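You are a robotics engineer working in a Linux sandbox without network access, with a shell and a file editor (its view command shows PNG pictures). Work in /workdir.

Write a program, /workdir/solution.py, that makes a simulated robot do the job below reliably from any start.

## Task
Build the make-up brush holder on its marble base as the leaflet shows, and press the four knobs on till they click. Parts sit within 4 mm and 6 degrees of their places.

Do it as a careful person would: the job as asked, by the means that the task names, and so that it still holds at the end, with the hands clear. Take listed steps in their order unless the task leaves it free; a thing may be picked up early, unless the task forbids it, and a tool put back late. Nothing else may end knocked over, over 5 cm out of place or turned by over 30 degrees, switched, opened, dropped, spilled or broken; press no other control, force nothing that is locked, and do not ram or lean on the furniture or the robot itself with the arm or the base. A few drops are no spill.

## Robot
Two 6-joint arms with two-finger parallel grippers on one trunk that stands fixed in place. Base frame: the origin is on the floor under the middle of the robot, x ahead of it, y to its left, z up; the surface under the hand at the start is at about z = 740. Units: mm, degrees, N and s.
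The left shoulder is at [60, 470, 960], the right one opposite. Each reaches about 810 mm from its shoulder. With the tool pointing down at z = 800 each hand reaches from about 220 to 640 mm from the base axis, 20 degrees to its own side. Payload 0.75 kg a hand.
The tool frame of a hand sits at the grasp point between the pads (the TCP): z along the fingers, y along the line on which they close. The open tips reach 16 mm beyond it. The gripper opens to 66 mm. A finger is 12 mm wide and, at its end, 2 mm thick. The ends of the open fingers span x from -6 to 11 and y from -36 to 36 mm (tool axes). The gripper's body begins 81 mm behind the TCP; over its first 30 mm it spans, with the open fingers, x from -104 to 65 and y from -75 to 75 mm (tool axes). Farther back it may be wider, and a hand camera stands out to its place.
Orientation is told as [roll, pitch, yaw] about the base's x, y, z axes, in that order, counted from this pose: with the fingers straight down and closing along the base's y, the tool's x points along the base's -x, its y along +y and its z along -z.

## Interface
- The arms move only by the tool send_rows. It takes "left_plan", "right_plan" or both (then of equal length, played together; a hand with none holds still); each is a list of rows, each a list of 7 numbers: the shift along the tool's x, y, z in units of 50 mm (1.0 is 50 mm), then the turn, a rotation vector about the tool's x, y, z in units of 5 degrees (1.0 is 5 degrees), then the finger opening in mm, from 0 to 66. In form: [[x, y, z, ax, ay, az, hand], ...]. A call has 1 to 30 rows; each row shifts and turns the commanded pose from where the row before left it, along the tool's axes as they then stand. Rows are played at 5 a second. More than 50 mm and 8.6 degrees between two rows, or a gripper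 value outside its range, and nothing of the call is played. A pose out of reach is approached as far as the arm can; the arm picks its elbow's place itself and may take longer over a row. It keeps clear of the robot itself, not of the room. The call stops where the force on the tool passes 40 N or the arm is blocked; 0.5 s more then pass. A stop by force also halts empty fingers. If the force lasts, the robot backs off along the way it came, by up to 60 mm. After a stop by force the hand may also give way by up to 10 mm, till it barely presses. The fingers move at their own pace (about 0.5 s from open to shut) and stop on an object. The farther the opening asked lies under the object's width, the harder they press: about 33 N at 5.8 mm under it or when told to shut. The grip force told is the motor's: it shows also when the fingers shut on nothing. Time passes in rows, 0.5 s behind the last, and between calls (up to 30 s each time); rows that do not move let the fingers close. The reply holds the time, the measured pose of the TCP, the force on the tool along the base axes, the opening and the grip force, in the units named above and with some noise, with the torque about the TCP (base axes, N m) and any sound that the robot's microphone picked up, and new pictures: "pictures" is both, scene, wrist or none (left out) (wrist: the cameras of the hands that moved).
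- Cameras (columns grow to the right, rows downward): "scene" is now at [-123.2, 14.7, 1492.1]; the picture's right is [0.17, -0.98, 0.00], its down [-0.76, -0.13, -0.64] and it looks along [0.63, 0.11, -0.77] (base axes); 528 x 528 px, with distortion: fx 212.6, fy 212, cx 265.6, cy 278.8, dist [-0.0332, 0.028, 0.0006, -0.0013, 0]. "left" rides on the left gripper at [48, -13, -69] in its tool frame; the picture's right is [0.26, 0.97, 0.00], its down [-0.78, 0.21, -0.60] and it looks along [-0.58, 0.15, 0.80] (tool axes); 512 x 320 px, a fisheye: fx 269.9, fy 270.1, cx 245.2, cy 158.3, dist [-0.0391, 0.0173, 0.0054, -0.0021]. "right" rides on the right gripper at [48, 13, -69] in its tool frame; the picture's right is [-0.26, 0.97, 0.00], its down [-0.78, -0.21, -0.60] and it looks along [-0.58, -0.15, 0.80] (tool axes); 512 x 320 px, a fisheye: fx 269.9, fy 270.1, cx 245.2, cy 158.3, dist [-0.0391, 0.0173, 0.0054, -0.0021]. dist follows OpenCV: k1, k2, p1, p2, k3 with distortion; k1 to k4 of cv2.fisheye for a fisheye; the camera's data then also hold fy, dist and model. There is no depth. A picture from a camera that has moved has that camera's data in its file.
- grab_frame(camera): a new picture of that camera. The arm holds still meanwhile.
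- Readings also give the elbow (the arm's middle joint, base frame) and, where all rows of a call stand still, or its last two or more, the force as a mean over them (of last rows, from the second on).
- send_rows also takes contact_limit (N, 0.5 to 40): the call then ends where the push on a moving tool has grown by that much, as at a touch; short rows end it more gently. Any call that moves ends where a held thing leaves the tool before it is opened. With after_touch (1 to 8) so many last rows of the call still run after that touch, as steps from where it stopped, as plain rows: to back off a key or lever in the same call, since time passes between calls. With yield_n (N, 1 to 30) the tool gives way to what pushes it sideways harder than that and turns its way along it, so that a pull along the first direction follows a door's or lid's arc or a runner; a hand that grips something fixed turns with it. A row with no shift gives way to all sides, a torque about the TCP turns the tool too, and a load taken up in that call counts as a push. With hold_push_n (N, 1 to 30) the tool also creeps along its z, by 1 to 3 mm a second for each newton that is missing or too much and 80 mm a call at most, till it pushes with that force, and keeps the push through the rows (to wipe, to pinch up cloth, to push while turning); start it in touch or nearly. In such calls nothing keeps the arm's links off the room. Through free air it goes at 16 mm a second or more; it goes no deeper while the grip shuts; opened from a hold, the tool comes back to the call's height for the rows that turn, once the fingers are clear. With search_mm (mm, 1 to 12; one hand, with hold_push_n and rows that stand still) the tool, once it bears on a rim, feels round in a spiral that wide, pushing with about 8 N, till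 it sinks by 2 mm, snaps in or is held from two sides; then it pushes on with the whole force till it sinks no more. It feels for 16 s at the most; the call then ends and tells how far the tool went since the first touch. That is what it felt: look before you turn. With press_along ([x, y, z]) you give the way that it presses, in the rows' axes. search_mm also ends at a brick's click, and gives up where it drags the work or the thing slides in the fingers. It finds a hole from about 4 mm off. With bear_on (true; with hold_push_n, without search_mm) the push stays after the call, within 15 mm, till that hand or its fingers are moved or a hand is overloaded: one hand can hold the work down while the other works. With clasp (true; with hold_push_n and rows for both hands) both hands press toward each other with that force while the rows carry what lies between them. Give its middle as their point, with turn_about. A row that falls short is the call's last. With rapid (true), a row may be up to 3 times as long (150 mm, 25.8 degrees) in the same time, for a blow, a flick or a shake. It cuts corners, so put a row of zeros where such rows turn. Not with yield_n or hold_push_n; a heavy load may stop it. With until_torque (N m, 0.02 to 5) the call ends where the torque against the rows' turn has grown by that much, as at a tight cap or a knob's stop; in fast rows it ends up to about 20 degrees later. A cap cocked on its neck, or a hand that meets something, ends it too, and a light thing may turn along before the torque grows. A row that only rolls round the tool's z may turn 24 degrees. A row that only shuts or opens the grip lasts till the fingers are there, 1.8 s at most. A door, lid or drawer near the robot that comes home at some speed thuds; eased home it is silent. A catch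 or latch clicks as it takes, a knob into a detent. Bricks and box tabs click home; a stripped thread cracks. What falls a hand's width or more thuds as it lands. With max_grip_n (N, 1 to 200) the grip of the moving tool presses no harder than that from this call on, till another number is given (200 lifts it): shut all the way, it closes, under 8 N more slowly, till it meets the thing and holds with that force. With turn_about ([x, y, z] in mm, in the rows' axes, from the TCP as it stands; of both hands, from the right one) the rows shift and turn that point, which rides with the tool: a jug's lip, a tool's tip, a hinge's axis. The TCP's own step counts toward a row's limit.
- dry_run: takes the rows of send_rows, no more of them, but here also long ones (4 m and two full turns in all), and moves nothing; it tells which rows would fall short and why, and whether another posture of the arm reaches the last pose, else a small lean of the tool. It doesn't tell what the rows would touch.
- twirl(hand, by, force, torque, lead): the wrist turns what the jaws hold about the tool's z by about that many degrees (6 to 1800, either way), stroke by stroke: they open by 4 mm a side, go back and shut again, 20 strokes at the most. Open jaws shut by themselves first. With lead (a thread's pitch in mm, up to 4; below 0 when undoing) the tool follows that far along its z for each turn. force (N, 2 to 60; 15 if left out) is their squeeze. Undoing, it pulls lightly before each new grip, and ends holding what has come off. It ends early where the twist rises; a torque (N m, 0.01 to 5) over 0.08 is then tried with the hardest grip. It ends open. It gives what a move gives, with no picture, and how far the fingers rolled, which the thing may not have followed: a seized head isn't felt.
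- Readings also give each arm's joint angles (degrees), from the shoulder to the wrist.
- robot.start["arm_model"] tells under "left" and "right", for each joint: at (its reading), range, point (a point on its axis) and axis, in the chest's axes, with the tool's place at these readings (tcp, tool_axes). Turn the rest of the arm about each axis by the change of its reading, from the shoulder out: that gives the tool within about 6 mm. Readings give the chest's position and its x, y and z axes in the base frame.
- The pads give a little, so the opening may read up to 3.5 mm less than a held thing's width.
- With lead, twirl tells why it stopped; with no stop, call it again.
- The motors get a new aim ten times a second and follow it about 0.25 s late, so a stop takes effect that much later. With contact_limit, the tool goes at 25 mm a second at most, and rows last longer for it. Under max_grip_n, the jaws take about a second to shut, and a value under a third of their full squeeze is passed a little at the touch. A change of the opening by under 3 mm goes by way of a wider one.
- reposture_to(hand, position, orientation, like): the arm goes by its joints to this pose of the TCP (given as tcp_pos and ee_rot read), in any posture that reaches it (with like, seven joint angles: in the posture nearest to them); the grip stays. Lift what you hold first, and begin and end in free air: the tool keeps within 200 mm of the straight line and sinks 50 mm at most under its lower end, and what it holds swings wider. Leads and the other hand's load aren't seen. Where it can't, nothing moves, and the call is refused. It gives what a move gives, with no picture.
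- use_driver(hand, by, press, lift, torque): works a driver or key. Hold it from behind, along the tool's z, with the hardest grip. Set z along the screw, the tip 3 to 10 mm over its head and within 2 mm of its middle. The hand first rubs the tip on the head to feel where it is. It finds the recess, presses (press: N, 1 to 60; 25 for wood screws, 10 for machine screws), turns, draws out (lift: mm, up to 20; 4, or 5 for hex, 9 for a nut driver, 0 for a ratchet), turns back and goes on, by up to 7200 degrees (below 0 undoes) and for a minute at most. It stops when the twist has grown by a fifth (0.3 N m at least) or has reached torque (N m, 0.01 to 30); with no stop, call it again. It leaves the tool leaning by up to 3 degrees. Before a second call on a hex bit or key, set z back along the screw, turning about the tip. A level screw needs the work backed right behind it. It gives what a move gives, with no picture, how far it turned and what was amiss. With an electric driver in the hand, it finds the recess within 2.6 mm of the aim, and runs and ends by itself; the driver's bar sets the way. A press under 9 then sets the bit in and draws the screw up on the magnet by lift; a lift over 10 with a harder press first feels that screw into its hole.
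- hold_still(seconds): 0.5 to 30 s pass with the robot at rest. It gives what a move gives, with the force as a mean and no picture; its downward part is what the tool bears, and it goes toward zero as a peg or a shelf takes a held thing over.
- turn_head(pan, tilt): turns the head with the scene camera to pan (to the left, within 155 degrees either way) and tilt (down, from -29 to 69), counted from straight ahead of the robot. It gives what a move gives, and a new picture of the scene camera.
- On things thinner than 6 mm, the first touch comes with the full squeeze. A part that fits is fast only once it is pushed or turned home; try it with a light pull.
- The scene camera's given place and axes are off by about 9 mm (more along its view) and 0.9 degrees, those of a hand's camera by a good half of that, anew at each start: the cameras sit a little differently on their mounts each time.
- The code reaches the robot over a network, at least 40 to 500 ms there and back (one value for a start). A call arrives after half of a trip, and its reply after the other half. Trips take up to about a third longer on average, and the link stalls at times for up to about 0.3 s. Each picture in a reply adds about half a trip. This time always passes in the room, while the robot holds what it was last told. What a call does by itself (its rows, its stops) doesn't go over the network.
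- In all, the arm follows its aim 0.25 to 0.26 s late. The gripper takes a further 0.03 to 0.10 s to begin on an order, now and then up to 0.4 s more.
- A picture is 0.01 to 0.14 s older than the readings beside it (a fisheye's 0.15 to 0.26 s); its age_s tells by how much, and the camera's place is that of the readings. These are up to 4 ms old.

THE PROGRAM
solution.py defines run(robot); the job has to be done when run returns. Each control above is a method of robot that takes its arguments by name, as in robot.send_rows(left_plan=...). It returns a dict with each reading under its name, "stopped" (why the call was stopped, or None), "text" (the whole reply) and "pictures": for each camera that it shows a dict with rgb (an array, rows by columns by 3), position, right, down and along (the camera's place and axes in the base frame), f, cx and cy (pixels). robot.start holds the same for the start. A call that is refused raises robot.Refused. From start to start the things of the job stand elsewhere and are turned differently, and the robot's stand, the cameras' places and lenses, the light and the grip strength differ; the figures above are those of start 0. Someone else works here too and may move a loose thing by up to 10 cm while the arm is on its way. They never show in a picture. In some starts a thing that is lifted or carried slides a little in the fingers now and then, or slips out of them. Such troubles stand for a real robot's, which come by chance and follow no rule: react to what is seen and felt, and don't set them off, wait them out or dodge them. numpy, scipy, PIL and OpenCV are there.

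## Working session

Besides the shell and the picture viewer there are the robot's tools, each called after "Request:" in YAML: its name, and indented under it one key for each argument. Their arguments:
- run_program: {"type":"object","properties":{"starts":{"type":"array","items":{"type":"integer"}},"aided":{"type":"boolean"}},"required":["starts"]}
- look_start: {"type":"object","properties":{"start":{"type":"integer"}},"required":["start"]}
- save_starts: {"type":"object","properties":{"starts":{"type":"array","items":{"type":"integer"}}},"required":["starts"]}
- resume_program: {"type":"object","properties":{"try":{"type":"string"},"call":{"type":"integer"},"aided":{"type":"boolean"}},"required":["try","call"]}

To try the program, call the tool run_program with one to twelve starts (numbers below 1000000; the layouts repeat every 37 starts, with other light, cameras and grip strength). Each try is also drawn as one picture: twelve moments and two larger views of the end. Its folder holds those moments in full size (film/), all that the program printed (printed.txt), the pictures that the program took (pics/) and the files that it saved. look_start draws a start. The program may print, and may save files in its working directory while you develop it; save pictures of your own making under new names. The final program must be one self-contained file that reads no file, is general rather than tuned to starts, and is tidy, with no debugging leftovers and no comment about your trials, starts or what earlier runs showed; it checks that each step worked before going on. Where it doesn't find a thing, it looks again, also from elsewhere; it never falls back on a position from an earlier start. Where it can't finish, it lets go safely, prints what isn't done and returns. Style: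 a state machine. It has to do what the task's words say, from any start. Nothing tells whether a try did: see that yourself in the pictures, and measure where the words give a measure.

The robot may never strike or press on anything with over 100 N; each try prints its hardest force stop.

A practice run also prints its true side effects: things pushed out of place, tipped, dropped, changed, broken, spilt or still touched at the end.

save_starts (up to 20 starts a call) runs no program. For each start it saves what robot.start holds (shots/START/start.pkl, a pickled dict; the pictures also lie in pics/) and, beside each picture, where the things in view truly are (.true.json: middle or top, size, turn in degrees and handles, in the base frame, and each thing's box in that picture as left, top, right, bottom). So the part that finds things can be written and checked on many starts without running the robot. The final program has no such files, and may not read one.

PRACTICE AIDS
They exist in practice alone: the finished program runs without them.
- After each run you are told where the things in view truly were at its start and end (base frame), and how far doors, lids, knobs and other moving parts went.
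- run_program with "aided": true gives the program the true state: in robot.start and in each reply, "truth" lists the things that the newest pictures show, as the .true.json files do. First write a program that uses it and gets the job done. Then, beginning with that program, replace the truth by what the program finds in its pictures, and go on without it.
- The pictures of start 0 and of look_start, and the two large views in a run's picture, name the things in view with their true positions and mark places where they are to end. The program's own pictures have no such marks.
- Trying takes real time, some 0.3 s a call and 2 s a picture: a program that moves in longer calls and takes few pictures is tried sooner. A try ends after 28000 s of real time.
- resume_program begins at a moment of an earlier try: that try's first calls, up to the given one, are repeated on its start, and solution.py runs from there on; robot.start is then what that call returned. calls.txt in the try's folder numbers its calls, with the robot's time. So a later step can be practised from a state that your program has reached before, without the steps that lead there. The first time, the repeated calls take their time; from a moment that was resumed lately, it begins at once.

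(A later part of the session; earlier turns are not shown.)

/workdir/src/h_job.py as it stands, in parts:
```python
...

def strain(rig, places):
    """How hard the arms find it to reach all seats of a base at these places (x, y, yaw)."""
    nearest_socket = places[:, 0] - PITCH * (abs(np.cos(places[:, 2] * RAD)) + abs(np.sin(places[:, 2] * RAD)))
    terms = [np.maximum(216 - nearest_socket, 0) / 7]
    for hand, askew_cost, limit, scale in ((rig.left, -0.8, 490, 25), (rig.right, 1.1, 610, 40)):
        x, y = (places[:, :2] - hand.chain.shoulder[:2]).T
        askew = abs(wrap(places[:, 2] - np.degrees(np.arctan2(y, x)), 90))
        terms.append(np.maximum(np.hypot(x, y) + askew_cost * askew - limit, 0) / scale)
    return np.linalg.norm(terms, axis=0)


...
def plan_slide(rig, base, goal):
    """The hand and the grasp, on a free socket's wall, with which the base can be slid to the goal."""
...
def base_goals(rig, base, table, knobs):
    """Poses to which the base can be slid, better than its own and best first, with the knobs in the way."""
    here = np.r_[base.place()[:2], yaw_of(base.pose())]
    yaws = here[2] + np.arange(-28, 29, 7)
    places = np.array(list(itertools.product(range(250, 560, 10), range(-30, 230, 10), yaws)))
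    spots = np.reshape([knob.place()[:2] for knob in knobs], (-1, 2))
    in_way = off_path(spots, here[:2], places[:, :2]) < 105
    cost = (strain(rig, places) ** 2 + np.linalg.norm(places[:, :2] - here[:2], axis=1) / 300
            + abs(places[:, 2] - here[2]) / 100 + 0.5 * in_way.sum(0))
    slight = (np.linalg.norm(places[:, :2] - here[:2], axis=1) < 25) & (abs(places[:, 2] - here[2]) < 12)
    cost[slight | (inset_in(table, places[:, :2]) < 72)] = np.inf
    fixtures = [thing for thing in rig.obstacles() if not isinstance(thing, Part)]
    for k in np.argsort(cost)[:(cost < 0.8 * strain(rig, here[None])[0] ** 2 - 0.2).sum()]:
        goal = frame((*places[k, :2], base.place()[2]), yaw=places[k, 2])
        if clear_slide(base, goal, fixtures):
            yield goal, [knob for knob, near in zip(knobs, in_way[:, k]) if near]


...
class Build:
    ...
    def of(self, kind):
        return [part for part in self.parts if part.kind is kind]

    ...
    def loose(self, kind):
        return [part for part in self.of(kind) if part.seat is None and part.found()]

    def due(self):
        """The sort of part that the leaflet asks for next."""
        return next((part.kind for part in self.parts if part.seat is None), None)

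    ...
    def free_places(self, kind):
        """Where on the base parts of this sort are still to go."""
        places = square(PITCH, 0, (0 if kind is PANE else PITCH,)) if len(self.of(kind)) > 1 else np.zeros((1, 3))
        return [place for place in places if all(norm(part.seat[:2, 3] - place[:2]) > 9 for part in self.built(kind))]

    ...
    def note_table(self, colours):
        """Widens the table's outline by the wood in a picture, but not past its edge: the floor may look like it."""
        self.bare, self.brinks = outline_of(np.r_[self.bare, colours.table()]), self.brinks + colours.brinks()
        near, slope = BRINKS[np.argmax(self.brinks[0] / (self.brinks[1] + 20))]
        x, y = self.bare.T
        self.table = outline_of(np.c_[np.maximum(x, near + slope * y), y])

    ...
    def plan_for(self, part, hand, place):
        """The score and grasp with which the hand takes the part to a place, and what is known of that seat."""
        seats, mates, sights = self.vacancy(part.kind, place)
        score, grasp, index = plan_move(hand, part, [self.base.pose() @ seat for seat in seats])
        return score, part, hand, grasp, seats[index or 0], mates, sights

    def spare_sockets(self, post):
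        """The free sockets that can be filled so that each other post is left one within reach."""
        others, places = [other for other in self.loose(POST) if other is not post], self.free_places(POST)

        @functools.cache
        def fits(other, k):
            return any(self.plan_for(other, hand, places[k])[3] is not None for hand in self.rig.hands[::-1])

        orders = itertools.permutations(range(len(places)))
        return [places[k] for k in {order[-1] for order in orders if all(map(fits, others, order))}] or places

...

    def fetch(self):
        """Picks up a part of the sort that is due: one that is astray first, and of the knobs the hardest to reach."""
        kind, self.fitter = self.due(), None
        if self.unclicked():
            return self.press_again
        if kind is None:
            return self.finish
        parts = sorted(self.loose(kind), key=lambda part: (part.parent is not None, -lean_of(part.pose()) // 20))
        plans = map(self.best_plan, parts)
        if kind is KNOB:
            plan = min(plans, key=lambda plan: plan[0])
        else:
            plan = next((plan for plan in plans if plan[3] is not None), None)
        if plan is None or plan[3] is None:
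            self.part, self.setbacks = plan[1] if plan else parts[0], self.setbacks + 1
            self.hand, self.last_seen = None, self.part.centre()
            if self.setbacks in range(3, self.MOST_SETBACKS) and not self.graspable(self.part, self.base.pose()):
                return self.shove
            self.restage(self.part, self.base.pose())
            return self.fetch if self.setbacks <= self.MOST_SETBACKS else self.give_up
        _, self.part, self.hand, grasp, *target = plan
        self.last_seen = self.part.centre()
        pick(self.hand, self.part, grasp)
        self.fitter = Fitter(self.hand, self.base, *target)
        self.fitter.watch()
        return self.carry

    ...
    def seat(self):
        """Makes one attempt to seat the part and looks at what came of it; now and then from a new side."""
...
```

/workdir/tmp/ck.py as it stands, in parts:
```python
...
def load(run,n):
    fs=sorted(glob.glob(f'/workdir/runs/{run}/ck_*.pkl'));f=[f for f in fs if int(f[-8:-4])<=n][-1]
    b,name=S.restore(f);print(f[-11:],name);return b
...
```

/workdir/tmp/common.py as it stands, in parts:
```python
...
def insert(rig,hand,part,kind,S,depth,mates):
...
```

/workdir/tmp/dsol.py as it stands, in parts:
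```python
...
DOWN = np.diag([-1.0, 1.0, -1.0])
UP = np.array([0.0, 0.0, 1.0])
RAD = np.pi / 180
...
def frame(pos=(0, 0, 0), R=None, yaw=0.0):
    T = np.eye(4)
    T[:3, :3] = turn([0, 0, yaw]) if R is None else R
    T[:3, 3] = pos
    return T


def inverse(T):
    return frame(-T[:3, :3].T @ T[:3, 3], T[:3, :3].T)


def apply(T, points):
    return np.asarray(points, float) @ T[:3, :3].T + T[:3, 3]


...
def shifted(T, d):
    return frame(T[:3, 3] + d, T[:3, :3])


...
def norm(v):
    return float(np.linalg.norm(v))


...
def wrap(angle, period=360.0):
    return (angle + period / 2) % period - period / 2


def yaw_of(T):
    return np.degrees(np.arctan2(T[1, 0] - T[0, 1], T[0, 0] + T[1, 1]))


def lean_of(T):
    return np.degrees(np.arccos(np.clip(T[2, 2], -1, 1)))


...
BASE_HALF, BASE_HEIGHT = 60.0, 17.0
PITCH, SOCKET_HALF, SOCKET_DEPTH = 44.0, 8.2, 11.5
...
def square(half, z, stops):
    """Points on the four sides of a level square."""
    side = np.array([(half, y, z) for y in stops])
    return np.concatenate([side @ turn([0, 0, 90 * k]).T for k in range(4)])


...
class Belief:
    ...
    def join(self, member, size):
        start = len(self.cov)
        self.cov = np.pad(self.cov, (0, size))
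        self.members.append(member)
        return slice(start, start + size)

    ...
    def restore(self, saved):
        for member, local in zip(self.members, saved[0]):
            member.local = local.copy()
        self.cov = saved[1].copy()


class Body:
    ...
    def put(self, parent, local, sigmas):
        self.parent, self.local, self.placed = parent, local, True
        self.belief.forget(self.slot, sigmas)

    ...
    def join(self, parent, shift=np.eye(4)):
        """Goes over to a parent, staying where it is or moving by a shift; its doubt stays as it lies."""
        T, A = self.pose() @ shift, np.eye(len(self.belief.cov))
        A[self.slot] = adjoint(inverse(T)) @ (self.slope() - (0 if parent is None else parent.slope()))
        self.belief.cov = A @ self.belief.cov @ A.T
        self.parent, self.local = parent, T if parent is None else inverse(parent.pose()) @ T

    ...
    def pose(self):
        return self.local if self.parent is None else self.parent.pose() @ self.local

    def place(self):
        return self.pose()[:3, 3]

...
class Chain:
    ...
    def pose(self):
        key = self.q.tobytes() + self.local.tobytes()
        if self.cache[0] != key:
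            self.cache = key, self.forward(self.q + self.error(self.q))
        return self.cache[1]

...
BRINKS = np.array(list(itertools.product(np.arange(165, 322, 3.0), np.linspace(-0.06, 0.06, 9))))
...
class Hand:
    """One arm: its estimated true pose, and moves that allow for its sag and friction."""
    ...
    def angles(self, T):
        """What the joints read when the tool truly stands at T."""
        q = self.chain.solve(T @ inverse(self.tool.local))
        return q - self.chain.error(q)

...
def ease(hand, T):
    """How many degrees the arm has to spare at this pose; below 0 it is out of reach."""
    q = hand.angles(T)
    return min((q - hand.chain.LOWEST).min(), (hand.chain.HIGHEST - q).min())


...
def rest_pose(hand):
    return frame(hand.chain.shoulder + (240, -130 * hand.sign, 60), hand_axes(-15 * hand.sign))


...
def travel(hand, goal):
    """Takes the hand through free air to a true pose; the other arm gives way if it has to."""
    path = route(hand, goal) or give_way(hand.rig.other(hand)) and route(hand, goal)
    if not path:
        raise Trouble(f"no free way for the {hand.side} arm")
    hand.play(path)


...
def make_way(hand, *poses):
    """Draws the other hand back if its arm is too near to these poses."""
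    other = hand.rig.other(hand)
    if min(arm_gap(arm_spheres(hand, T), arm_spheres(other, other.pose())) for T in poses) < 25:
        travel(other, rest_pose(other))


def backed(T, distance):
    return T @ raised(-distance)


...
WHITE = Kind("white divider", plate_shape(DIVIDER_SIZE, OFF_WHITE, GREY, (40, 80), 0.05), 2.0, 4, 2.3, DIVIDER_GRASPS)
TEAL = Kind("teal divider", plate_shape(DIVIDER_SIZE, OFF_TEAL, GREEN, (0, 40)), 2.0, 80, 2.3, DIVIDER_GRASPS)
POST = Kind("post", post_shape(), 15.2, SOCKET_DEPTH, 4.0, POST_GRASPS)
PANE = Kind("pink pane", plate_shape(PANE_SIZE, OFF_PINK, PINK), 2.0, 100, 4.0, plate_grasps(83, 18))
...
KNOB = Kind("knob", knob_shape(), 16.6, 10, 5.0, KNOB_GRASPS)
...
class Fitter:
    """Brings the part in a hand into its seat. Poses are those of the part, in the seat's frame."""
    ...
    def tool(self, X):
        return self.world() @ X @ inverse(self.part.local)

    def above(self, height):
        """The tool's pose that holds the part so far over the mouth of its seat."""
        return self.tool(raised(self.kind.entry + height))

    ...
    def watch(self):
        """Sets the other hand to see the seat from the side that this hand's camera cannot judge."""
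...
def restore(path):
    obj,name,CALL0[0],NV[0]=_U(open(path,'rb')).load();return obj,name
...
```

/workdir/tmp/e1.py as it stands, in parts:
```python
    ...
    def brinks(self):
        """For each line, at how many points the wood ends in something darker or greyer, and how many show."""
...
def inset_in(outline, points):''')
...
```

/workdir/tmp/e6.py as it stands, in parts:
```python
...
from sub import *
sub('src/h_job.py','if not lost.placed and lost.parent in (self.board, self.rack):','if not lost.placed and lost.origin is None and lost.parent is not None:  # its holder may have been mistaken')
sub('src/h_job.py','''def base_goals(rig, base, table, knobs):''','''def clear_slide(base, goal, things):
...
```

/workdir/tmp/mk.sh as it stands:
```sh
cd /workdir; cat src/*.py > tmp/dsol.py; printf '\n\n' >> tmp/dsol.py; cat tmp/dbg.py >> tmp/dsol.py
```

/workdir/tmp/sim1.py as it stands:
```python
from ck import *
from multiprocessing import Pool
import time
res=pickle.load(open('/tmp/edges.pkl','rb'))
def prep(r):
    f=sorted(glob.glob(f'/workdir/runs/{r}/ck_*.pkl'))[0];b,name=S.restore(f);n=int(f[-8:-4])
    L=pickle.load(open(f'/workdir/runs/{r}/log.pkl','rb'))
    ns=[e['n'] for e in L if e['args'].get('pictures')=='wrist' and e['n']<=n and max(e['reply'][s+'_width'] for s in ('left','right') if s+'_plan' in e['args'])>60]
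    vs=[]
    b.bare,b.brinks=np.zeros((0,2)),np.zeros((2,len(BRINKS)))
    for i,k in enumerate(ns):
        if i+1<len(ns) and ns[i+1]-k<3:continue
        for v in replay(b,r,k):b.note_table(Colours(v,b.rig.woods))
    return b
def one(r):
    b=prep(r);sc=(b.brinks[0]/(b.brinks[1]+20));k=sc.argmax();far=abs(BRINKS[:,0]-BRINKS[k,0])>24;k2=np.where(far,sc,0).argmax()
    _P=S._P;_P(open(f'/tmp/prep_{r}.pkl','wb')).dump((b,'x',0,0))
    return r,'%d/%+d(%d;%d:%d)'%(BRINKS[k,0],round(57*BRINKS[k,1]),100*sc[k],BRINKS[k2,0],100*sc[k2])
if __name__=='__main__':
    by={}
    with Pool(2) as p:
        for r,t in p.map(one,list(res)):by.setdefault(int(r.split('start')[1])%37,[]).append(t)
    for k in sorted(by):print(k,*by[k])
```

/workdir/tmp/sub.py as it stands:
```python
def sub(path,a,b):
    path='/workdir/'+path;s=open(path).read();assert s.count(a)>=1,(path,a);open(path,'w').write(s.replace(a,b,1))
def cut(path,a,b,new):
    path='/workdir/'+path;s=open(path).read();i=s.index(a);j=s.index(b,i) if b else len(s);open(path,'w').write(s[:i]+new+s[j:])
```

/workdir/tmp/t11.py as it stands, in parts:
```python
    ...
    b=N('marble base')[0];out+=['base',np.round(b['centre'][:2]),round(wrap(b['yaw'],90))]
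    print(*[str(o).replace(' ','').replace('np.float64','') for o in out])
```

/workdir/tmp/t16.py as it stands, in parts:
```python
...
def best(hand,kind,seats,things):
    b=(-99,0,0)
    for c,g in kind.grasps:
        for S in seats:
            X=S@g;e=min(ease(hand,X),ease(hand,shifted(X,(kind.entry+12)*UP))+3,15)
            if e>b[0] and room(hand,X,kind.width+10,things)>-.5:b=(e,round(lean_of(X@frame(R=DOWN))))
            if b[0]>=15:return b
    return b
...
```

```bash
cd /workdir/tmp && cat > sim2.py <<'E'
from ck import *
by={}
for f in sorted(glob.glob('/tmp/prep_*.pkl')):
    b,_=S.restore(f);sc=b.brinks[0]/(b.brinks[1]+20)*BRINKS[:,0];k=sc.argmax()
    lo=np.where(BRINKS[:,0]<BRINKS[k,0]-20,sc,0).max()/sc[k];hi=np.where(BRINKS[:,0]>BRINKS[k,0]+24,sc,0).max()/sc[k]
    by.setdefault(int(f[:-4].split('start')[1])%37,[]).append('%d(%.2f,%.2f)'%(BRINKS[k,0],lo,hi))
print('; '.join(f'{k}: '+' '.join(by[k]) for k in sorted(by)))
E
python sim2.py
cat > sim3.py <<'E'
from ck import *
from multiprocessing import Pool
import time
def one(job):
    f,seed=job;rng=np.random.default_rng(seed)
    b,_=S.restore(f);rig,base=b.rig,b.base;log=[];t0=time.process_time()
    for h in rig.hands:h.chain.q=h.angles(rest_pose(h))
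    for k in b.of(KNOB):k.placed=False
    for n in range(3):
        if strain(rig,np.array([[*base.place()[:2],yaw_of(base.pose())]]))[0]<=0.9:break
        for goal,_ in itertools.islice(base_goals(rig,base,b.table,[]),25):
            if plan_slide(rig,base,goal):
                base.local=goal@frame((*rng.normal(0,3,2),0),yaw=rng.normal(0,1.5));break
        else:break
    head='%s base %d,%d,%d s%.1f in%d:'%(f[10:-4],*base.place()[:2],wrap(yaw_of(base.pose()),90),strain(rig,np.array([[*base.place()[:2],yaw_of(base.pose())]]))[0],inset_in(b.table,apply(base.pose(),square(60,0,(60,)))[:,:2]).min())
    worst=0
    while b.due() is not KNOB:
        t=time.process_time()
        parts=sorted(b.loose(b.due()),key=lambda part:(part.parent is not None,-lean_of(part.pose())//20))
        plan=next((p for p in map(b.best_plan,parts) if p[3] is not None),None)
        worst=max(worst,time.process_time()-t)
        if plan is None:log.append('FAIL '+b.due().name);break
        sc,part,hand,g,seat,*_=plan
        log.append('%s%s%d'%(part.name[0] if part.kind is not POST else 'P',hand.side[0].upper(),sc))
        part.seat=seat;part.put(base,seat,np.zeros(6))
    return int(f[:-4].split('start')[1])%37,head+' '.join(log)+' cpu%.0f'%worst
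if __name__=='__main__':
    fs={}
    for f in sorted(glob.glob('/tmp/prep_*.pkl')):fs[int(f[:-4].split('start')[1])%37]=f
    lays=[int(a) for a in sys.argv[2:]] or sorted(fs)
    with Pool(2) as p:
        for l,t in p.imap(one,[(fs[k],s) for k in lays for s in range(int(sys.argv[1]))]):print(l,t,flush=True)
E
time python sim3.py 1
```

```text
0: 231(0.49,0.37); 1: 189(0.74,0.51) 189(0.68,0.52) 186(0.48,0.35); 2: 189(0.60,0.45); 3: 231(0.33,0.15) 231(0.43,0.23) 231(0.33,0.14); 4: 186(0.61,0.40) 183(0.00,0.27); 5: 237(0.44,0.20) 234(0.35,0.21); 6: 186(0.53,0.50) 186(0.56,0.46) 183(0.00,0.56); 7: 183(0.00,0.47) 189(0.51,0.47); 8: 225(0.47,0.35) 231(0.60,0.33); 9: 279(0.45,0.20) 279(0.43,0.19); 10: 240(0.56,0.19) 237(0.36,0.13); 11: 240(0.66,0.32) 234(0.32,0.17); 12: 288(0.29,0.12) 294(0.30,0.15); 13: 237(0.64,0.35) 237(0.40,0.18); 14: 240(0.59,0.29) 240(0.56,0.34); 15: 234(0.62,0.38) 237(0.45,0.22) 234(0.45,0.19); 16: 234(0.61,0.14) 240(0.71,0.11); 17: 183(0.00,0.35) 192(0.57,0.23) 186(0.59,0.45); 18: 234(0.40,0.19) 240(0.53,0.19); 19: 192(0.51,0.40) 195(0.50,0.36) 204(0.52,0.36); 20: 240(0.39,0.21); 21: 186(0.59,0.40) 186(0.58,0.39) 189(0.45,0.26); 22: 234(0.61,0.36) 234(0.31,0.16) 231(0.33,0.22); 23: 234(0.66,0.23); 24: 240(0.32,0.13); 25: 240(0.63,0.15); 26: 285(0.43,0.14); 27: 189(0.71,0.36); 28: 234(0.57,0.34); 29: 237(0.79,0.33); 30: 240(0.66,0.12) 240(0.66,0.11) 240(0.66,0.11); 31: 186(0.41,0.25); 32: 174(0.00,0.31) 192(0.68,0.66) 195(0.65,0.46); 33: 288(0.49,0.20) 279(0.45,0.19) 282(0.41,0.13); 34: 192(0.80,0.34) 198(0.84,0.28) 195(0.83,0.31); 35: 234(0.60,0.30) 234(0.38,0.24) 234(0.37,0.19); 36: 237(0.43,0.24) 237(0.52,0.44) 231(0.45,0.46)
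0 027_start148 base 359,50,-15 s0.2 in54:wL15 tL15 PR10 PR13 PR15 PR18 pL15 pL15 pL15 pL15 tR14 cpu2
1 033_start186 base 289,100,-24 s0.2 in23:wL15 tL15 PR9 PR10 PR14 PR15 pL15 pL15 pL15 pL15 tR10 cpu2
2 032_start113 base 270,89,-1 s0.2 in21:wL15 tL15 PL10 PL-1 PL-5 PR6 pL15 pL15 pL15 pL15 tR14 cpu2
3 032_start151 base 329,50,41 s0.1 in13:wL16 tL15 PR11 PR14 PR15 PR17 pL14 pL16 pL16 pL15 tR14 cpu1
4 032_start115 base 360,50,-22 s0.0 in98:wL15 tL15 PR11 PR13 PR15 PR17 pL13 pL15 pL15 pL15 tR13 cpu2
5 033_start190 base 310,59,35 s0.2 in-8:wL16 tL14 PR8 PR13 PR15 PR17 pL15 pL16 pL16 pL14 tR13 cpu2
6 032_start117 base 360,49,-19 s0.0 in91:wL16 tL15 PR11 PR14 PR16 PR18 pL13 pL16 pL16 pL15 tR14 cpu2
7 032_start155 base 329,40,4 s0.1 in74:wL15 tL15 PR10 PR15 PR15 PR17 pL15 pL15 pL16 pL15 tR14 cpu2
8 033_start193 base 359,50,-13 s0.2 in55:wL15 tL15 PR9 PR13 PR15 PR18 pL15 pL15 pL15 pL15 tR13 cpu2
9 026_start83 base 360,59,-29 s0.0 in-1:wL15 tL15 PR4 PR10 PR14 PR15 pL14 pL15 pL16 pL15 tR12 cpu2
10 032_start158 base 380,78,-22 s0.9 in64:wL15 tL15 PR7 PR9 PR15 PR15 pL15 pL15 pL15 pL15 tR10 cpu2
11 033_start196 base 309,40,22 s0.1 in-3:wL16 tL14 PR10 PR15 PR15 PR17 pL15 pL16 pL16 pL14 tR14 cpu1
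12 033_start197 base 369,49,-18 s0.3 in0:wL15 tL15 PR7 PR12 PR14 PR15 pL12 pL16 pL16 pL15 tR13 cpu1
13 033_start198 base 360,60,-25 s0.1 in42:wL15 tL15 PR11 PR11 PR15 PR16 pL15 pL15 pL15 pL15 tR12 cpu2
14 027_start125 base 319,40,12 s0.2 in7:wL16 tL15 PR9 PR15 PR15 PR17 pL15 pL16 pL16 pL15 tR14 cpu1
15 033_start200 base 319,40,12 s0.1 in13:wL16 tL15 PR9 PR15 PR15 PR17 pL15 pL16 pL16 pL15 tR14 cpu2
16 033_start201 base 309,149,-12 s1.7 in0:wL15 tL15 PL9 PL3 PR5 PR14 pL15 pL15 pL15 pL15 tL10 cpu3
17 033_start202 base 269,70,13 s0.2 in10:wL16 tL15 PL12 PR4 PR12 PR17 pL15 pL16 pL16 pL15 tR14 cpu2
18 033_start203 base 350,40,-1 s0.2 in48:wL15 tL15 PR10 PR14 PR15 PR17 pL12 pL15 pL16 pL15 tR14 cpu2
19 033_start204 base 320,39,12 s0.2 in48:wL16 tL15 PR10 PR15 PR15 PR17 pL15 pL16 pL16 pL15 tR14 cpu2
20 035_start57 base 360,49,-22 s0.1 in41:wL15 tL15 PR11 PR13 PR16 PR18 pL13 pL16 pL16 pL15 tR14 cpu1
21 037_start95 base 270,69,15 s0.2 in4:wL16 tL15 PR9 PR12 PR15 PR17 pL15 pL16 pL16 pL15 tR14 cpu2
22 037_start133 base 309,40,15 s0.1 in4:wL16 tL15 PR10 PR15 PR15 PR17 pL15 pL16 pL16 pL15 tR14 cpu1
23 035_start60 base 309,99,-23 s0.3 in0:wL15 tL15 PR8 PR11 PR15 PR16 pL15 pL15 pL16 pL15 tR10 cpu2
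24 035_start61 base 373,58,-35 s0.6 in51:wL16 tL15 PR10 PR11 PR15 PR16 pL10 pL16 pL16 pL15 tR12 cpu2
25 035_start62 base 340,50,-6 s0.1 in33:wL15 tL15 PR11 PR14 PR16 PR18 pL15 pL15 pL15 pL15 tR14 cpu1
26 035_start63 base 360,39,-10 s0.1 in5:wL15 tL15 PR8 PR13 PR15 PR15 pL12 pL12 pL16 pL16 tR14 cpu1
27 037_start64 base 270,110,-14 s0.3 in7:wL15 tL15 PL10 PL2 PL-5 FAIL post cpu4
28 037_start65 base 331,66,30 s0.7 in14:wL16 tL14 PR6 PR13 PR14 PR17 pL14 pL16 pL16 pL14 tR12 cpu2
29 037_start66 base 310,89,-8 s0.5 in6:wL15 tL15 PR7 PR13 PR15 PR17 pL15 pL15 pL15 pL15 tR12 cpu2
30 037_start67 base 309,80,-13 s0.2 in0:wL15 tL15 PR8 PR13 PR15 PR18 pL15 pL15 pL15 pL15 tR13 cpu2
31 037_start68 base 290,90,-12 s0.2 in32:wL15 tL15 PR10 PR12 PR15 PR17 pL15 pL15 pL15 pL15 tR12 cpu2
32 032_start106 base 289,110,-22 s0.4 in17:wL15 tL15 PR10 PR10 PR14 PR15 pL15 pL15 pL15 pL15 tR10 cpu3
33 031_start107 base 360,59,-24 s0.1 in1:wL15 tL15 PR1 PR9 PR14 PR16 pL15 pL15 pL16 pL15 tR12 cpu1
34 037_start182 base 270,199,-15 s2.4 in3:wL15 tL15 PL15 PL10 PL3 PL-3 pL15 pL15 pL16 pL15 tL14 cpu3
35 032_start109 base 350,79,-9 s0.8 in46:wL15 tL15 PR7 PR11 PR15 PR15 pL15 pL15 pL15 pL15 tR12 cpu2
36 032_start110 base 360,40,-6 s0.2 in63:wL15 tL15 PR10 PR14 PR15 PR17 pL12 pL14 pL15 pL15 tR14 cpu2
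real	1m12.851s
user	2m21.076s
sys	0m0.067s
```

```bash
cd /workdir/tmp && cat > sim4.py <<'E'
from ck import *
f=sys.argv[1];b,_=S.restore(glob.glob(f'/tmp/prep_*{f}.pkl')[0]);rig,base=b.rig,b.base
for h in rig.hands:h.chain.q=h.angles(rest_pose(h))
for k in b.of(KNOB):k.placed=False
x,y,yaw=map(float,sys.argv[2:5]);base.local=frame((x,y,base.place()[2]),yaw=yaw)
while b.due() in (WHITE,TEAL,POST):
    parts=b.loose(b.due())
    if b.due() is POST:
        pl=b.free_places(POST);print('sockets',[apply(base.pose(),p)[:2].round().tolist() for p in pl])
        for p in parts:print('  ',p.place()[:2].round(),[[np.round(b.plan_for(p,h,q)[0],0) for q in pl] for h in rig.hands].__repr__().replace('np.float64','').replace('(','').replace(')','').replace('.0',''))
    plan=next((p for p in map(b.best_plan,parts) if p[3] is not None),None)
    if plan is None:print('FAIL');break
    sc,part,hand,g,seat,*_=plan;print('->',part.name,hand.side,apply(base.pose(),seat[:3,3])[:2].round(),round(sc))
    part.seat=seat;part.put(base,seat,np.zeros(6))
E
python sim4.py 037_start64 270 110 -14; python sim4.py 033_start201 309 138 -8
```

```text
-> white divider left [270. 110.] 16
-> teal divider left [270. 110.] 16
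sockets [[323.0, 142.0], [238.0, 163.0], [217.0, 78.0], [302.0, 57.0]]
   [429. -34.] [[10, 10, 9, 10], [9, 7, 14, 16]]
   [420. -90.] [[2, 1, -0, 1], [9, 7, 14, 16]]
   [ 411. -145.] [[-inf, -inf, -inf, -inf], [9, 7, 14, 16]]
   [ 402. -200.] [[-inf, -inf, -inf, -inf], [9, 7, 14, 16]]
-> post left [302.  57.] 10
sockets [[323.0, 142.0], [238.0, 163.0], [217.0, 78.0]]
   [420. -90.] [[4, 4, 2], [-inf, 7, 14]]
   [ 411. -145.] [[-5, -5, -10], [-inf, 7, 14]]
   [ 402. -200.] [[-inf, -inf, -inf], [-inf, 7, 14]]
-> post left [217.  78.] 2
sockets [[323.0, 142.0], [238.0, 163.0]]
   [ 411. -145.] [[-5, -5], [-inf, -inf]]
   [ 402. -200.] [[-inf, -inf], [-inf, -inf]]
-> post left [323. 142.] -5
sockets [[238.0, 163.0]]
   [ 402. -200.] [[-inf], [-inf]]
FAIL
-> white divider left [309. 138.] 16
-> teal divider left [309. 138.] 16
sockets [[359.0, 175.0], [272.0, 188.0], [259.0, 101.0], [346.0, 88.0]]
   [508.  26.] [[10, 10, 10, 10], [2, 2, 3, 4]]
   [509. -30.] [[0, 0, -0, -1], [3, 7, 11, 12]]
   [510. -86.] [[-inf, -inf, -inf, -inf], [3, 7, 16, 14]]
   [ 511. -142.] [[-inf, -inf, -inf, -inf], [3, 7, 16, 14]]
-> post left [346.  88.] 10
sockets [[359.0, 175.0], [272.0, 188.0], [259.0, 101.0]]
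   [509. -30.] [[4, 4, 3], [-inf, 7, 11]]
   [510. -86.] [[-6, -6, -6], [-inf, 7, 16]]
   [ 511. -142.] [[-inf, -inf, -inf], [-inf, 7, 16]]
-> post left [259. 101.] 3
sockets [[359.0, 175.0], [272.0, 188.0]]
   [510. -86.] [[-6, -6], [-inf, -inf]]
   [ 511. -142.] [[-inf, -inf], [-inf, -inf]]
-> post left [359. 175.] -6
sockets [[272.0, 188.0]]
   [ 511. -142.] [[-inf], [-inf]]
FAIL
```

```bash
cd /workdir && cat > tmp/e2.py <<'E'
import sys;sys.path.insert(0,'/workdir/tmp')
from sub import sub,cut
cut('src/h_job.py','    def spare_sockets(','    def fetch(','''    def with_sequel(self, plan):
        """A post's plan with the scores of the later posts added, since it may bar the sockets behind it."""
        score, post, _, grasp, seat, *_ = plan
        before = post.parent, post.local
        post.parent, post.local, post.seat = self.base, seat, seat
        if grasp is not None and self.loose(POST):
            score += max(self.best_plan(self.loose(POST)[0])[0], -200)
        post.parent, post.local, post.seat = *before, None
        return score, *plan[1:]

    def best_plan(self, part):
        """The plan of the hand that suits the part best. Each fills the seat farthest from it, if that works out."""
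        hands, places = self.rig.hands, self.free_places(part.kind)
        far = [max(places, key=lambda place: norm(apply(self.base.pose(), place) - hand.chain.shoulder))
               for hand in hands]
        plans = [self.plan_for(part, hand, place) for hand, place in zip(hands, far)]
        if part.kind is POST:
            plans = [self.with_sequel(plan) for plan in plans]
            if max(plan[0] for plan in plans) < -100:
                others = [self.with_sequel(self.plan_for(part, hand, place)) for hand, place in zip(hands, far[::-1])]
                plans += [plan for plan in others if plan[0] > -100]
        return max(plans, key=lambda plan: plan[0])

''')
sub('src/h_job.py','''np.argmax(self.brinks[0] / (self.brinks[1] + 20))]''','''np.argmax(BRINKS[:, 0] * self.brinks[0] / (self.brinks[1] + 20))]  # rather the inner one''')
E
python tmp/e2.py; sh tmp/mk.sh; python tmp/lint.py; grep -n "" runs/037_start64/log.txt | awk -F'[][ ]' '{print}' | grep -A28 "pick post" | sed -n '/pick post left \[ *4[01]/,$p' | cut -c1-170 | grep -v "hover\|press" | tail -60
```

```text
(no output)
```

```bash
cd /workdir/tmp && python sim1.py > /dev/null; python sim4.py 037_start64 270 110 -14 | grep -- '->\|FAIL'; python sim4.py 033_start201 309 138 -8 | grep -- '->\|FAIL'; python sim3.py 3 2 16 17 27 34 32 10 | sed 's/wL1. tL1. //'
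```

```text
-> white divider left [270. 110.] 16
-> teal divider left [270. 110.] 16
-> post right [323. 142.] 46
-> post right [238. 163.] 36
-> post right [302.  57.] 29
-> post right [217.  78.] 14
-> white divider left [309. 138.] 16
-> teal divider left [309. 138.] 16
-> post right [359. 175.] 39
-> post right [272. 188.] 37
-> post right [346.  88.] 30
-> post right [259. 101.] 16
2 032_start113 base 270,89,-1 s0.2 in19:PR54 PR44 PR33 PR17 pL15 pL15 pL15 pL15 tR14 cpu3
2 032_start113 base 271,92,-1 s0.3 in19:PR54 PR44 PR33 PR18 pL15 pL15 pL15 pL15 tR13 cpu3
2 032_start113 base 270,88,-2 s0.2 in18:PR53 PR43 PR32 PR17 pL15 pL15 pL15 pL15 tR14 cpu3
16 033_start201 base 309,149,-12 s1.7 in0:PR35 PR33 PR28 PR14 pL15 pL15 pL15 pL15 tL10 cpu3
16 033_start201 base 312,148,-13 s1.7 in1:PR35 PR33 PR28 PR14 pL15 pL15 pL15 pL15 tL10 cpu3
16 033_start201 base 308,149,-14 s1.6 in-3:PR36 PR33 PR28 PR14 pL15 pL15 pL15 pL15 tL10 cpu3
17 033_start202 base 269,70,13 s0.2 in10:PR54 PR45 PR32 PR17 pL15 pL16 pL16 pL15 tR14 cpu3
17 033_start202 base 269,67,13 s0.1 in11:PR55 PR45 PR32 PR17 pL15 pL16 pL16 pL15 tR14 cpu3
17 033_start202 base 269,71,12 s0.2 in11:PR55 PR45 PR32 PR17 pL15 pL16 pL16 pL15 tR14 cpu3
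27 037_start64 base 270,110,-14 s0.3 in7:PR45 PR35 PR29 PR13 pL15 pL15 pL15 pL15 tL11 cpu12
27 037_start64 base 267,111,-14 s0.4 in4:PR44 PR34 PR28 PR12 pL15 pL15 pL15 pL15 tL11 cpu13
27 037_start64 base 271,110,-15 s0.3 in7:PR44 PR35 PR28 PR13 pL15 pL15 pL15 pL15 tL11 cpu5
34 037_start182 base 270,199,-15 s2.4 in3:PL25 PL10 PL0 PL-3 pL15 pL15 pL16 pL15 tL14 cpu1
34 037_start182 base 271,202,-15 s2.4 in5:PL26 PL11 PL0 PL-3 pL15 pL15 pL16 pL15 tL14 cpu1
34 037_start182 base 270,198,-16 s2.3 in2:PL25 PL10 PL0 PL-3 pL15 pL16 pL16 pL15 tL14 cpu1
32 032_start106 base 289,110,-22 s0.4 in17:PR51 PR41 PR30 PR15 pL15 pL15 pL15 pL15 tR10 cpu3
32 032_start106 base 288,108,-22 s0.3 in15:PR51 PR41 PR30 PR15 pL15 pL15 pL15 pL15 tR10 cpu3
32 032_start106 base 290,111,-23 s0.4 in17:PR50 PR40 PR30 PR16 pL15 pL15 pL15 pL15 tR10 cpu3
10 032_start158 base 380,78,-22 s0.9 in64:PR48 PR40 PR31 PR15 pL15 pL15 pL15 pL15 tR10 cpu1
10 032_start158 base 380,78,-22 s0.9 in64:PR48 PR40 PR31 PR15 pL15 pL15 pL15 pL15 tR10 cpu1
10 032_start158 base 380,78,-22 s0.9 in64:PR48 PR40 PR31 PR15 pL15 pL15 pL15 pL15 tR10 cpu1
```

```bash
cd /workdir && grep -n "TROUBLE\|pick\|restage\|slide_base\|dry run" runs/037_start64/log.txt | sed -n 1,32p | cut -c1-150; cd tmp; cat > t64.py <<'E'
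from ck import *
import glob
print([f[-8:-4] for f in sorted(glob.glob('/workdir/runs/037_start64/ck_*'))][8:22])
E
python t64.py
```

```text
15:[28 33s] pick knob right [301.3  98.1 740. ] lean 0 tilt 25
17:[46 65s] restage knob [ 489.3 -117.3  740. ] 0
23:[65 107s] slide_base left goal [270. 110.] 75
27:[65 107s] pick white divider left [464.1 298.8 753. ] lean 2 tilt 0
51:[97 156s] pick teal divider left [460.6 259.8 753.1] lean 1 tilt 0
89:[141 224s] pick post left [435.7 -33.4 751.7] lean 0 tilt 25
110:[173 272s] pick post left [428.5 -88.2 752. ] lean 0 tilt 39
131:[198 316s] pick post left [ 420.  -143.6  752.3] lean 0 tilt 53
154:[230 367s] pick post right [ 412.  -199.8  752.1] lean 0 tilt 53
155:[232 380s] TROUBLE Trouble('no free way for the right arm')
162:[241 395s] pick post right [ 412.1 -199.4  752.4] lean 0 tilt 53
163:[241 395s] TROUBLE Trouble('no free way for the right arm')
170:[248 418s] pick post right [ 412.2 -199.4  752.4] lean 0 tilt 53
171:[248 418s] TROUBLE Trouble('no free way for the right arm')
178:[255 438s] pick post right [ 412.5 -199.2  752.3] lean 0 tilt 53
180:[271 476s] restage post [535.4 133.9 747.9] 90
182:[271 476s] pick post left [535.4 133.9 747.9] lean 90 tilt 60
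203:[301 526s] pick pink pane left [472.1 340.9 752.7] lean 1 tilt 0
234:[342 584s] pick pink pane left [477.1 380.6 752.7] lean 1 tilt 0
265:[377 639s] pick pink pane left [481.7 420.7 752.8] lean 1 tilt 0
296:[415 698s] pick pink pane left [486.6 460.3 752.9] lean 2 tilt 0
327:[460 758s] pick top frame left [335.2 -46.1 761.1] lean 1 tilt 0
348:[488 807s] pick knob left [558.5  20.9 740. ] lean 0 tilt 32
350:[491 816s] TROUBLE Gone('the knob is not where it should be')
356:[496 825s] pick knob left [575.3  27.7 740. ] lean 0 tilt 39
378:[525 870s] pick knob right [ 663.3 -185.2  740. ] lean 0 tilt 39
400:[558 918s] pick knob right [538.2 -43.1 740. ] lean 0 tilt 32
423:[590 964s] pick knob right [ 489.3 -117.3  740. ] lean 0 tilt 15
['0173', '0183', '0198', '0209', '0230', '0232', '0241', '0248', '0255', '0271', '0285', '0301', '0311', '0342']
```

```bash
cd /workdir/tmp && cat > sim5.py <<'E'
from ck import *
from multiprocessing import Pool
def play(h,angles,**k):h.chain.q=np.array(angles[-1]);h.width=h.load.kind.width if h.load else h.opening;h.aim=h.pose()
S.Hand.play=play
def one(job):
    f,seed=job;rng=np.random.default_rng(seed)
    b,_=S.restore(f);rig,base=b.rig,b.base;log=[]
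    for h in rig.hands:h.chain.q=h.angles(rest_pose(h));h.aim=h.pose()
    for k in b.of(KNOB):k.placed=False
    for n in range(3):
        if strain(rig,np.array([[*base.place()[:2],yaw_of(base.pose())]]))[0]<=0.9:break
        for goal,_ in itertools.islice(base_goals(rig,base,b.table,[]),25):
            if plan_slide(rig,base,goal):
                base.local=goal@frame((*rng.normal(0,5,2),0),yaw=rng.normal(0,2));break
        else:break
    head='base %d,%d,%d: '%(*base.place()[:2],wrap(yaw_of(base.pose()),90))
    while b.due() is not PANE:
        parts=b.loose(b.due())
        plan=next((p for p in map(b.best_plan,parts) if p[3] is not None),None)
        if plan is None:log.append('FAIL '+b.due().name);break
        sc,part,hand,g,seat,mates,sights=plan
        if part.kind is POST:
            step='go'
            try:
                G=part.pose()@g;make_way(hand,G,backed(G,60));hand.opening=46.;travel(hand,backed(G,60))
                hand.load=part;part.put(hand.tool,inverse(g),np.zeros(6));hand.play([hand.angles(shifted(G,45*UP))])
                f=Fitter(hand,base,seat,mates,sights);step='watch';f.watch();step='carry';travel(hand,f.above(12))
                if norm(f.watcher.camera.place()-f.lookout)>40:step='rewatch';f.watch()
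                X=f.tool(np.eye(4));e=min(ease(hand,X),ease(hand,f.above(12)));hand.load=None;hand.opening=66.;hand.play([hand.angles(backed(X,45))])
                log.append('%s%d/e%d'%(hand.side[0].upper(),lean_of(g@frame(R=DOWN)),e))
            except Trouble as t:log.append('TROUBLE %s %s'%(step,t));hand.load=None
        part.seat=seat;part.put(base,seat,np.zeros(6))
    return int(job[0][:-4].split('start')[1])%37,head+' '.join(log)
if __name__=='__main__':
    fs={}
    for f in sorted(glob.glob('/tmp/prep_*.pkl')):fs[int(f[:-4].split('start')[1])%37]=f
    lays=[int(a) for a in sys.argv[2:]] or sorted(fs)
    with Pool(2) as p:
        for l,t in p.imap(one,[(fs[k],s+k) for k in lays for s in range(int(sys.argv[1]))]):print(l,t,flush=True)
E
time python sim5.py 1 | paste - - ; python sim5.py 4 16 27 34 2 | paste - -
```

```text
16 base 313,152,-11: R46/e7 R39/e7 R25/e16 R25/e20	16 base 310,144,-15: R46/e11 R39/e9 R25/e19 R25/e22
16 base 305,153,-12: R46/e8 R39/e7 R25/e17 R25/e20	16 base 315,150,-13: R46/e7 R39/e7 R25/e16 R25/e20
27 base 267,117,-13: R39/e15 R32/e15 R14/e20 R0/e7	27 base 267,104,-15: R32/e15 R25/e12 R14/e23 R0/e13
27 base 269,108,-15: R32/e14 R25/e9 R14/e22 R0/e12	27 base 268,118,-16: R39/e15 R32/e14 R14/e20 R0/e3
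34 base 268,194,-10: L14/e21 L32/e24 L39/e17 L52/e15	34 base 265,205,-13: L14/e20 L32/e27 L39/e20 L52/e16
34 base 264,200,-16: L14/e19 L32/e28 L39/e21 L52/e18	34 base 273,196,-18: L14/e19 L32/e30 L39/e22 L52/e22
2 base 270,87,-3: R32/e16 R25/e20 R14/e23 R0/e20	2 base 279,76,-1: R32/e17 R25/e20 R14/e24 R0/e21
2 base 266,89,1: R39/e18 R25/e20 R14/e22 R0/e20	2 base 265,83,-2: R32/e17 R14/e10 R0/e14 R0/e21
multiprocessing.pool.RemoteTraceback: 
"""
Traceback (most recent call last):
  File "/workdir/tmp/sim5.py", line 27, in one
    f=Fitter(hand,base,seat,mates,sights);step='watch';f.watch();step='carry';travel(hand,f.above(12))
                                                       ~~~~~~~^^
  File "/workdir/tmp/dsol.py", line 1834, in watch
    go_look(self.watcher, apply(self.world(), self.sights), 160, 38, poses, merit)
    ~~~~~~~^^^^^^^^^^^^^^^^^^^^^^^^^^^^^^^^^^^^^^^^^^^^^^^^^^^^^^^^^^^^^^^^^^^^^^^
  File "/workdir/tmp/dsol.py", line 1468, in go_look
    for T in itertools.islice(lookouts(hand, np.reshape(points, (-1, 3)), distance, pitch, avoid, merit), 0, 12, 2):
             ~~~~~~~~~~~~~~~~^^^^^^^^^^^^^^^^^^^^^^^^^^^^^^^^^^^^^^^^^^^^^^^^^^^^^^^^^^^^^^^^^^^^^^^^^^^^^^^^^^^^^^
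  File "/workdir/tmp/dsol.py", line 1448, in lookouts
    score = -abs(steeper) / 20 - farther / 50 - abs(swing) / 200 + (merit(eye) if merit else 0)
                                                                    ~~~~~^^^^^
  File "/workdir/tmp/dsol.py", line 1831, in merit
    return -2 * abs(across - 0.8) - 4 * tried - 4 * blocked(eye, rim, [self.rig.deck]).mean()
                                                                       ^^^^^^^^^^^^^
AttributeError: 'Rig' object has no attribute 'deck'
"""

The above exception was the direct cause of the following exception:

Traceback (most recent call last):
  File "/workdir/tmp/sim5.py", line 39, in <module>
    for l,t in p.imap(one,[(fs[k],s+k) for k in lays for s in range(int(sys.argv[1]))]):print(l,t,flush=True)
               ~~~~~~^^^^^^^^^^^^^^^^^^^^^^^^^^^^^^^^^^^^^^^^^^^^^^^^^^^^^^^^^^^^^^^^^^
AttributeError: 'Rig' object has no attribute 'deck'

real	0m1.203s
user	0m1.815s
sys	0m0.091s
```

```bash
cd /workdir && cat > tmp/e3.py <<'E'
import sys;sys.path.insert(0,'/workdir/tmp')
from sub import sub,cut
sub('src/h_job.py','''def strain(rig, places):
    """How hard the arms find it to reach all seats of a base at these places (x, y, yaw)."""
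    nearest_socket = places[:, 0] - PITCH * (abs(np.cos(places[:, 2] * RAD)) + abs(np.sin(places[:, 2] * RAD)))
    terms = [np.maximum(216 - nearest_socket, 0) / 7]
''','''def jut(half, yaw):
    """How far the corner of a turned square stands out along x."""
    return half * (abs(np.cos(yaw * RAD)) + abs(np.sin(yaw * RAD)))


def strain(rig, places):
    """How hard the arms find it to reach all seats of a base at these places (x, y, yaw)."""
    terms = [np.maximum(216 - places[:, 0] + jut(PITCH, places[:, 2]), 0) / 7]
''')
sub('src/h_job.py','''(inset_in(table, places[:, :2]) < 72)]''','''(inset_in(table, places[:, :2]) < jut(BASE_HALF, places[:, 2]) + 5)]''')
sub('tmp/sim5.py','''rig,base=b.rig,b.base;log=[]''','''rig,base=b.rig,b.base;log=[];rig.deck=[t for t in rig.things if t.name=='deck'][0]''')
sub('tmp/sim5.py',"""head='base %d,%d,%d: '%(*base.place()[:2],wrap(yaw_of(base.pose()),90))""","""head='base %d,%d,%d in%d: '%(*base.place()[:2],wrap(yaw_of(base.pose()),90),inset_in(b.table,apply(base.pose(),square(60,0,(60,)))[:,:2]).min())""")
E
python tmp/e3.py; sh tmp/mk.sh; python tmp/lint.py; cd tmp; time python sim5.py 1 | paste - - ; python sim5.py 4 16 34 | paste - -
```

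```text
0 base 359,50,-15 in54: R32/e16 R25/e17 R14/e24 R0/e19	1 base 286,97,-25 in19: R25/e9 R32/e16 R14/e24 R14/e24
2 base 270,87,-3 in18: R32/e16 R25/e20 R14/e23 R0/e20	3 base 313,53,41 in-1: R25/e14 R14/e16 R0/e15 R0/e24
4 base 359,46,-20 in98: R32/e18 R25/e16 R0/e13 R0/e18	5 base 331,62,40 in11: R39/e17 R25/e18 R14/e22 R0/e20
6 base 368,56,-25 in95: R32/e18 R25/e14 R14/e25 R0/e16	7 base 330,38,3 in76: R25/e14 R14/e19 R0/e15 R0/e26
8 base 370,54,-17 in63: R32/e14 R25/e14 R14/e21 R0/e15	9 base 367,83,-33 in3: R39/e14 R32/e12 R25/e23 R14/e20
10 base 380,78,-22 in64: R39/e13 R32/e13 R14/e18 R14/e21	11 base 322,33,24 in8: R25/e13 R14/e21 R0/e15 R0/e28
12 base 375,48,-11 in10: R39/e17 R25/e17 R14/e22 R14/e29	13 base 377,61,-24 in60: R32/e13 R32/e16 R14/e22 R14/e24
14 base 315,44,8 in7: R25/e12 R14/e20 R0/e14 R0/e26	15 base 326,45,11 in19: R39/e15 R14/e18 R14/e20 R0/e25
16 base 323,152,-11 in14: L25/e20 L39/e32 R46/e11 R25/e19	17 base 265,67,11 in7: R25/e13 R14/e21 R0/e14 R0/e26
18 base 355,37,0 in54: R32/e16 R14/e16 R14/e23 R0/e24	19 base 317,44,12 in45: R25/e11 R14/e20 R14/e21 R0/e27
20 base 360,56,-21 in43: R32/e17 R25/e15 R14/e24 R0/e16	21 base 269,77,10 in7: R39/e17 R14/e17 R14/e21 R0/e23
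22 base 315,47,12 in13: R25/e10 R14/e19 R14/e21 R0/e26	23 base 319,97,-25 in9: R32/e16 R32/e16 R14/e24 R14/e24
24 base 373,58,-35 in49: R32/e16 R32/e17 R14/e24 R14/e25	25 base 340,51,-8 in31: R25/e14 R25/e21 R0/e14 R0/e23
26 base 349,25,-1 in2: R39/e20 R25/e24 R14/e25 R14/e31	27 base 267,117,-13 in5: R39/e15 R32/e15 R14/e20 R0/e7
28 base 331,66,30 in14: R39/e12 R25/e18 R14/e17 R0/e19	29 base 308,90,-9 in3: R39/e16 R25/e15 R14/e23 R0/e17
30 base 321,90,-30 in0: R39/e15 R32/e17 R14/e23 R14/e25	31 base 288,88,-11 in30: R32/e17 R25/e16 R14/e24 R0/e17
32 base 284,108,-23 in11: R32/e16 R32/e16 R14/e25 R14/e24	33 base 370,66,-24 in9: R39/e12 R32/e15 R25/e19 R14/e23
34 base 259,183,3 in5: L14/e19 L25/e16 L32/e24 R25/e19	35 base 350,79,-9 in46: R39/e13 R32/e17 R14/e18 R14/e24
36 base 360,34,-7 in61: R32/e17 R25/e21 R0/e13 R0/e22	
16 base 323,152,-11 in14: L25/e20 L39/e32 R46/e11 R25/e19	16 base 320,144,-15 in8: R46/e9 R39/e8 R25/e18 R25/e21
16 base 315,153,-12 in5: R46/e6 R46/e12 R32/e19 R25/e20	16 base 325,150,-13 in14: R46/e6 R46/e11 R32/e19 R25/e19
34 base 259,183,3 in5: L14/e19 L25/e16 L32/e24 R25/e19	34 base 254,194,0 in1: L14/e19 L32/e16 L32/e20 R25/e17
34 base 254,188,-2 in-1: L14/e20 L25/e28 L39/e23 FAIL post	34 base 264,187,-4 in6: L14/e21 L25/e26 L39/e24 L52/e9
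real	1m37.791s
user	2m56.444s
sys	0m0.115s
```

```bash
cd /workdir && cat > tmp/e4.py <<'E'
import sys;sys.path.insert(0,'/workdir/tmp')
from sub import sub,cut
sub('src/h_job.py','''    cost[slight | (inset_in(table, places[:, :2]) < jut(BASE_HALF, places[:, 2]) + 5)] = np.inf''','''    cost[slight | (inset_in(table, places[:, :2]) < np.maximum(72, jut(BASE_HALF, places[:, 2])))] = np.inf''')
E
python tmp/e4.py; sh tmp/mk.sh; python tmp/lint.py; cd tmp; python sim5.py 8 34 16 | paste - -;  python sim5.py 2 3 5 9 26 27 30 33 12 | paste - -
```

```text
34 base 268,194,-10 in4: L14/e21 L32/e24 L39/e17 L52/e15	34 base 265,205,-13 in0: L14/e20 L32/e27 L39/e20 L52/e16
34 base 264,200,-16 in-3: L14/e19 L32/e28 L39/e21 L52/e18	34 base 273,196,-18 in4: L14/e19 L32/e30 L39/e22 L52/e22
34 base 277,198,-15 in10: L14/e20 L32/e28 L39/e21 L52/e20	34 base 270,201,-15 in3: L14/e20 L32/e28 L39/e21 L52/e19
34 base 263,196,-17 in-4: L14/e19 L32/e28 L39/e21 L52/e19	34 base 264,202,-16 in-2: L14/e19 L32/e28 L39/e21 L52/e18
16 base 323,152,-11 in14: L25/e20 L39/e32 R46/e11 R25/e19	16 base 320,144,-15 in8: R46/e9 R39/e8 R25/e18 R25/e21
16 base 315,153,-12 in5: R46/e6 R46/e12 R32/e19 R25/e20	16 base 325,150,-13 in14: R46/e6 R46/e11 R32/e19 R25/e19
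16 base 326,150,-11 in17: L25/e21 L39/e32 R46/e12 R25/e20	16 base 326,146,-17 in13: R46/e8 R46/e11 R25/e17 R25/e20
16 base 315,158,-16 in2: R46/e6 R46/e10 R25/e16 R25/e18	16 base 320,147,-14 in9: R46/e8 R39/e8 R25/e17 R25/e20
3 base 313,53,41 in-1: R25/e14 R14/e16 R0/e15 R0/e24	3 base 331,52,43 in16: R32/e18 R25/e20 R0/e14 R0/e22
5 base 321,52,40 in1: R32/e17 R25/e21 R14/e24 R0/e23	5 base 318,70,36 in-1: R39/e15 R25/e19 R14/e20 R0/e20
9 base 356,72,-26 in-3: R39/e12 R32/e15 R25/e20 R14/e23	9 base 353,68,-25 in-5: R39/e12 R32/e16 R25/e20 R14/e24
26 base 347,27,-8 in-6: R39/e18 R25/e23 R14/e27 R14/e30	26 base 366,42,-9 in12: R39/e18 R25/e18 R14/e22 R14/e29
27 base 267,117,-13 in5: R39/e15 R32/e15 R14/e20 R0/e7	27 base 267,104,-15 in3: R32/e15 R25/e12 R14/e23 R0/e13
30 base 311,89,-23 in-6: R32/e17 R32/e17 R14/e25 R14/e25	30 base 321,88,-19 in5: R39/e14 R32/e17 R14/e23 R14/e25
33 base 370,66,-24 in9: R39/e12 R32/e15 R25/e19 R14/e23	33 base 367,64,-20 in8: R39/e13 R32/e17 R25/e20 R14/e25
12 base 374,48,-18 in5: R39/e15 R25/e17 R14/e24 R14/e29	12 base 352,46,-17 in-16: R39/e12 R25/e19 R14/e27 R14/e30
```

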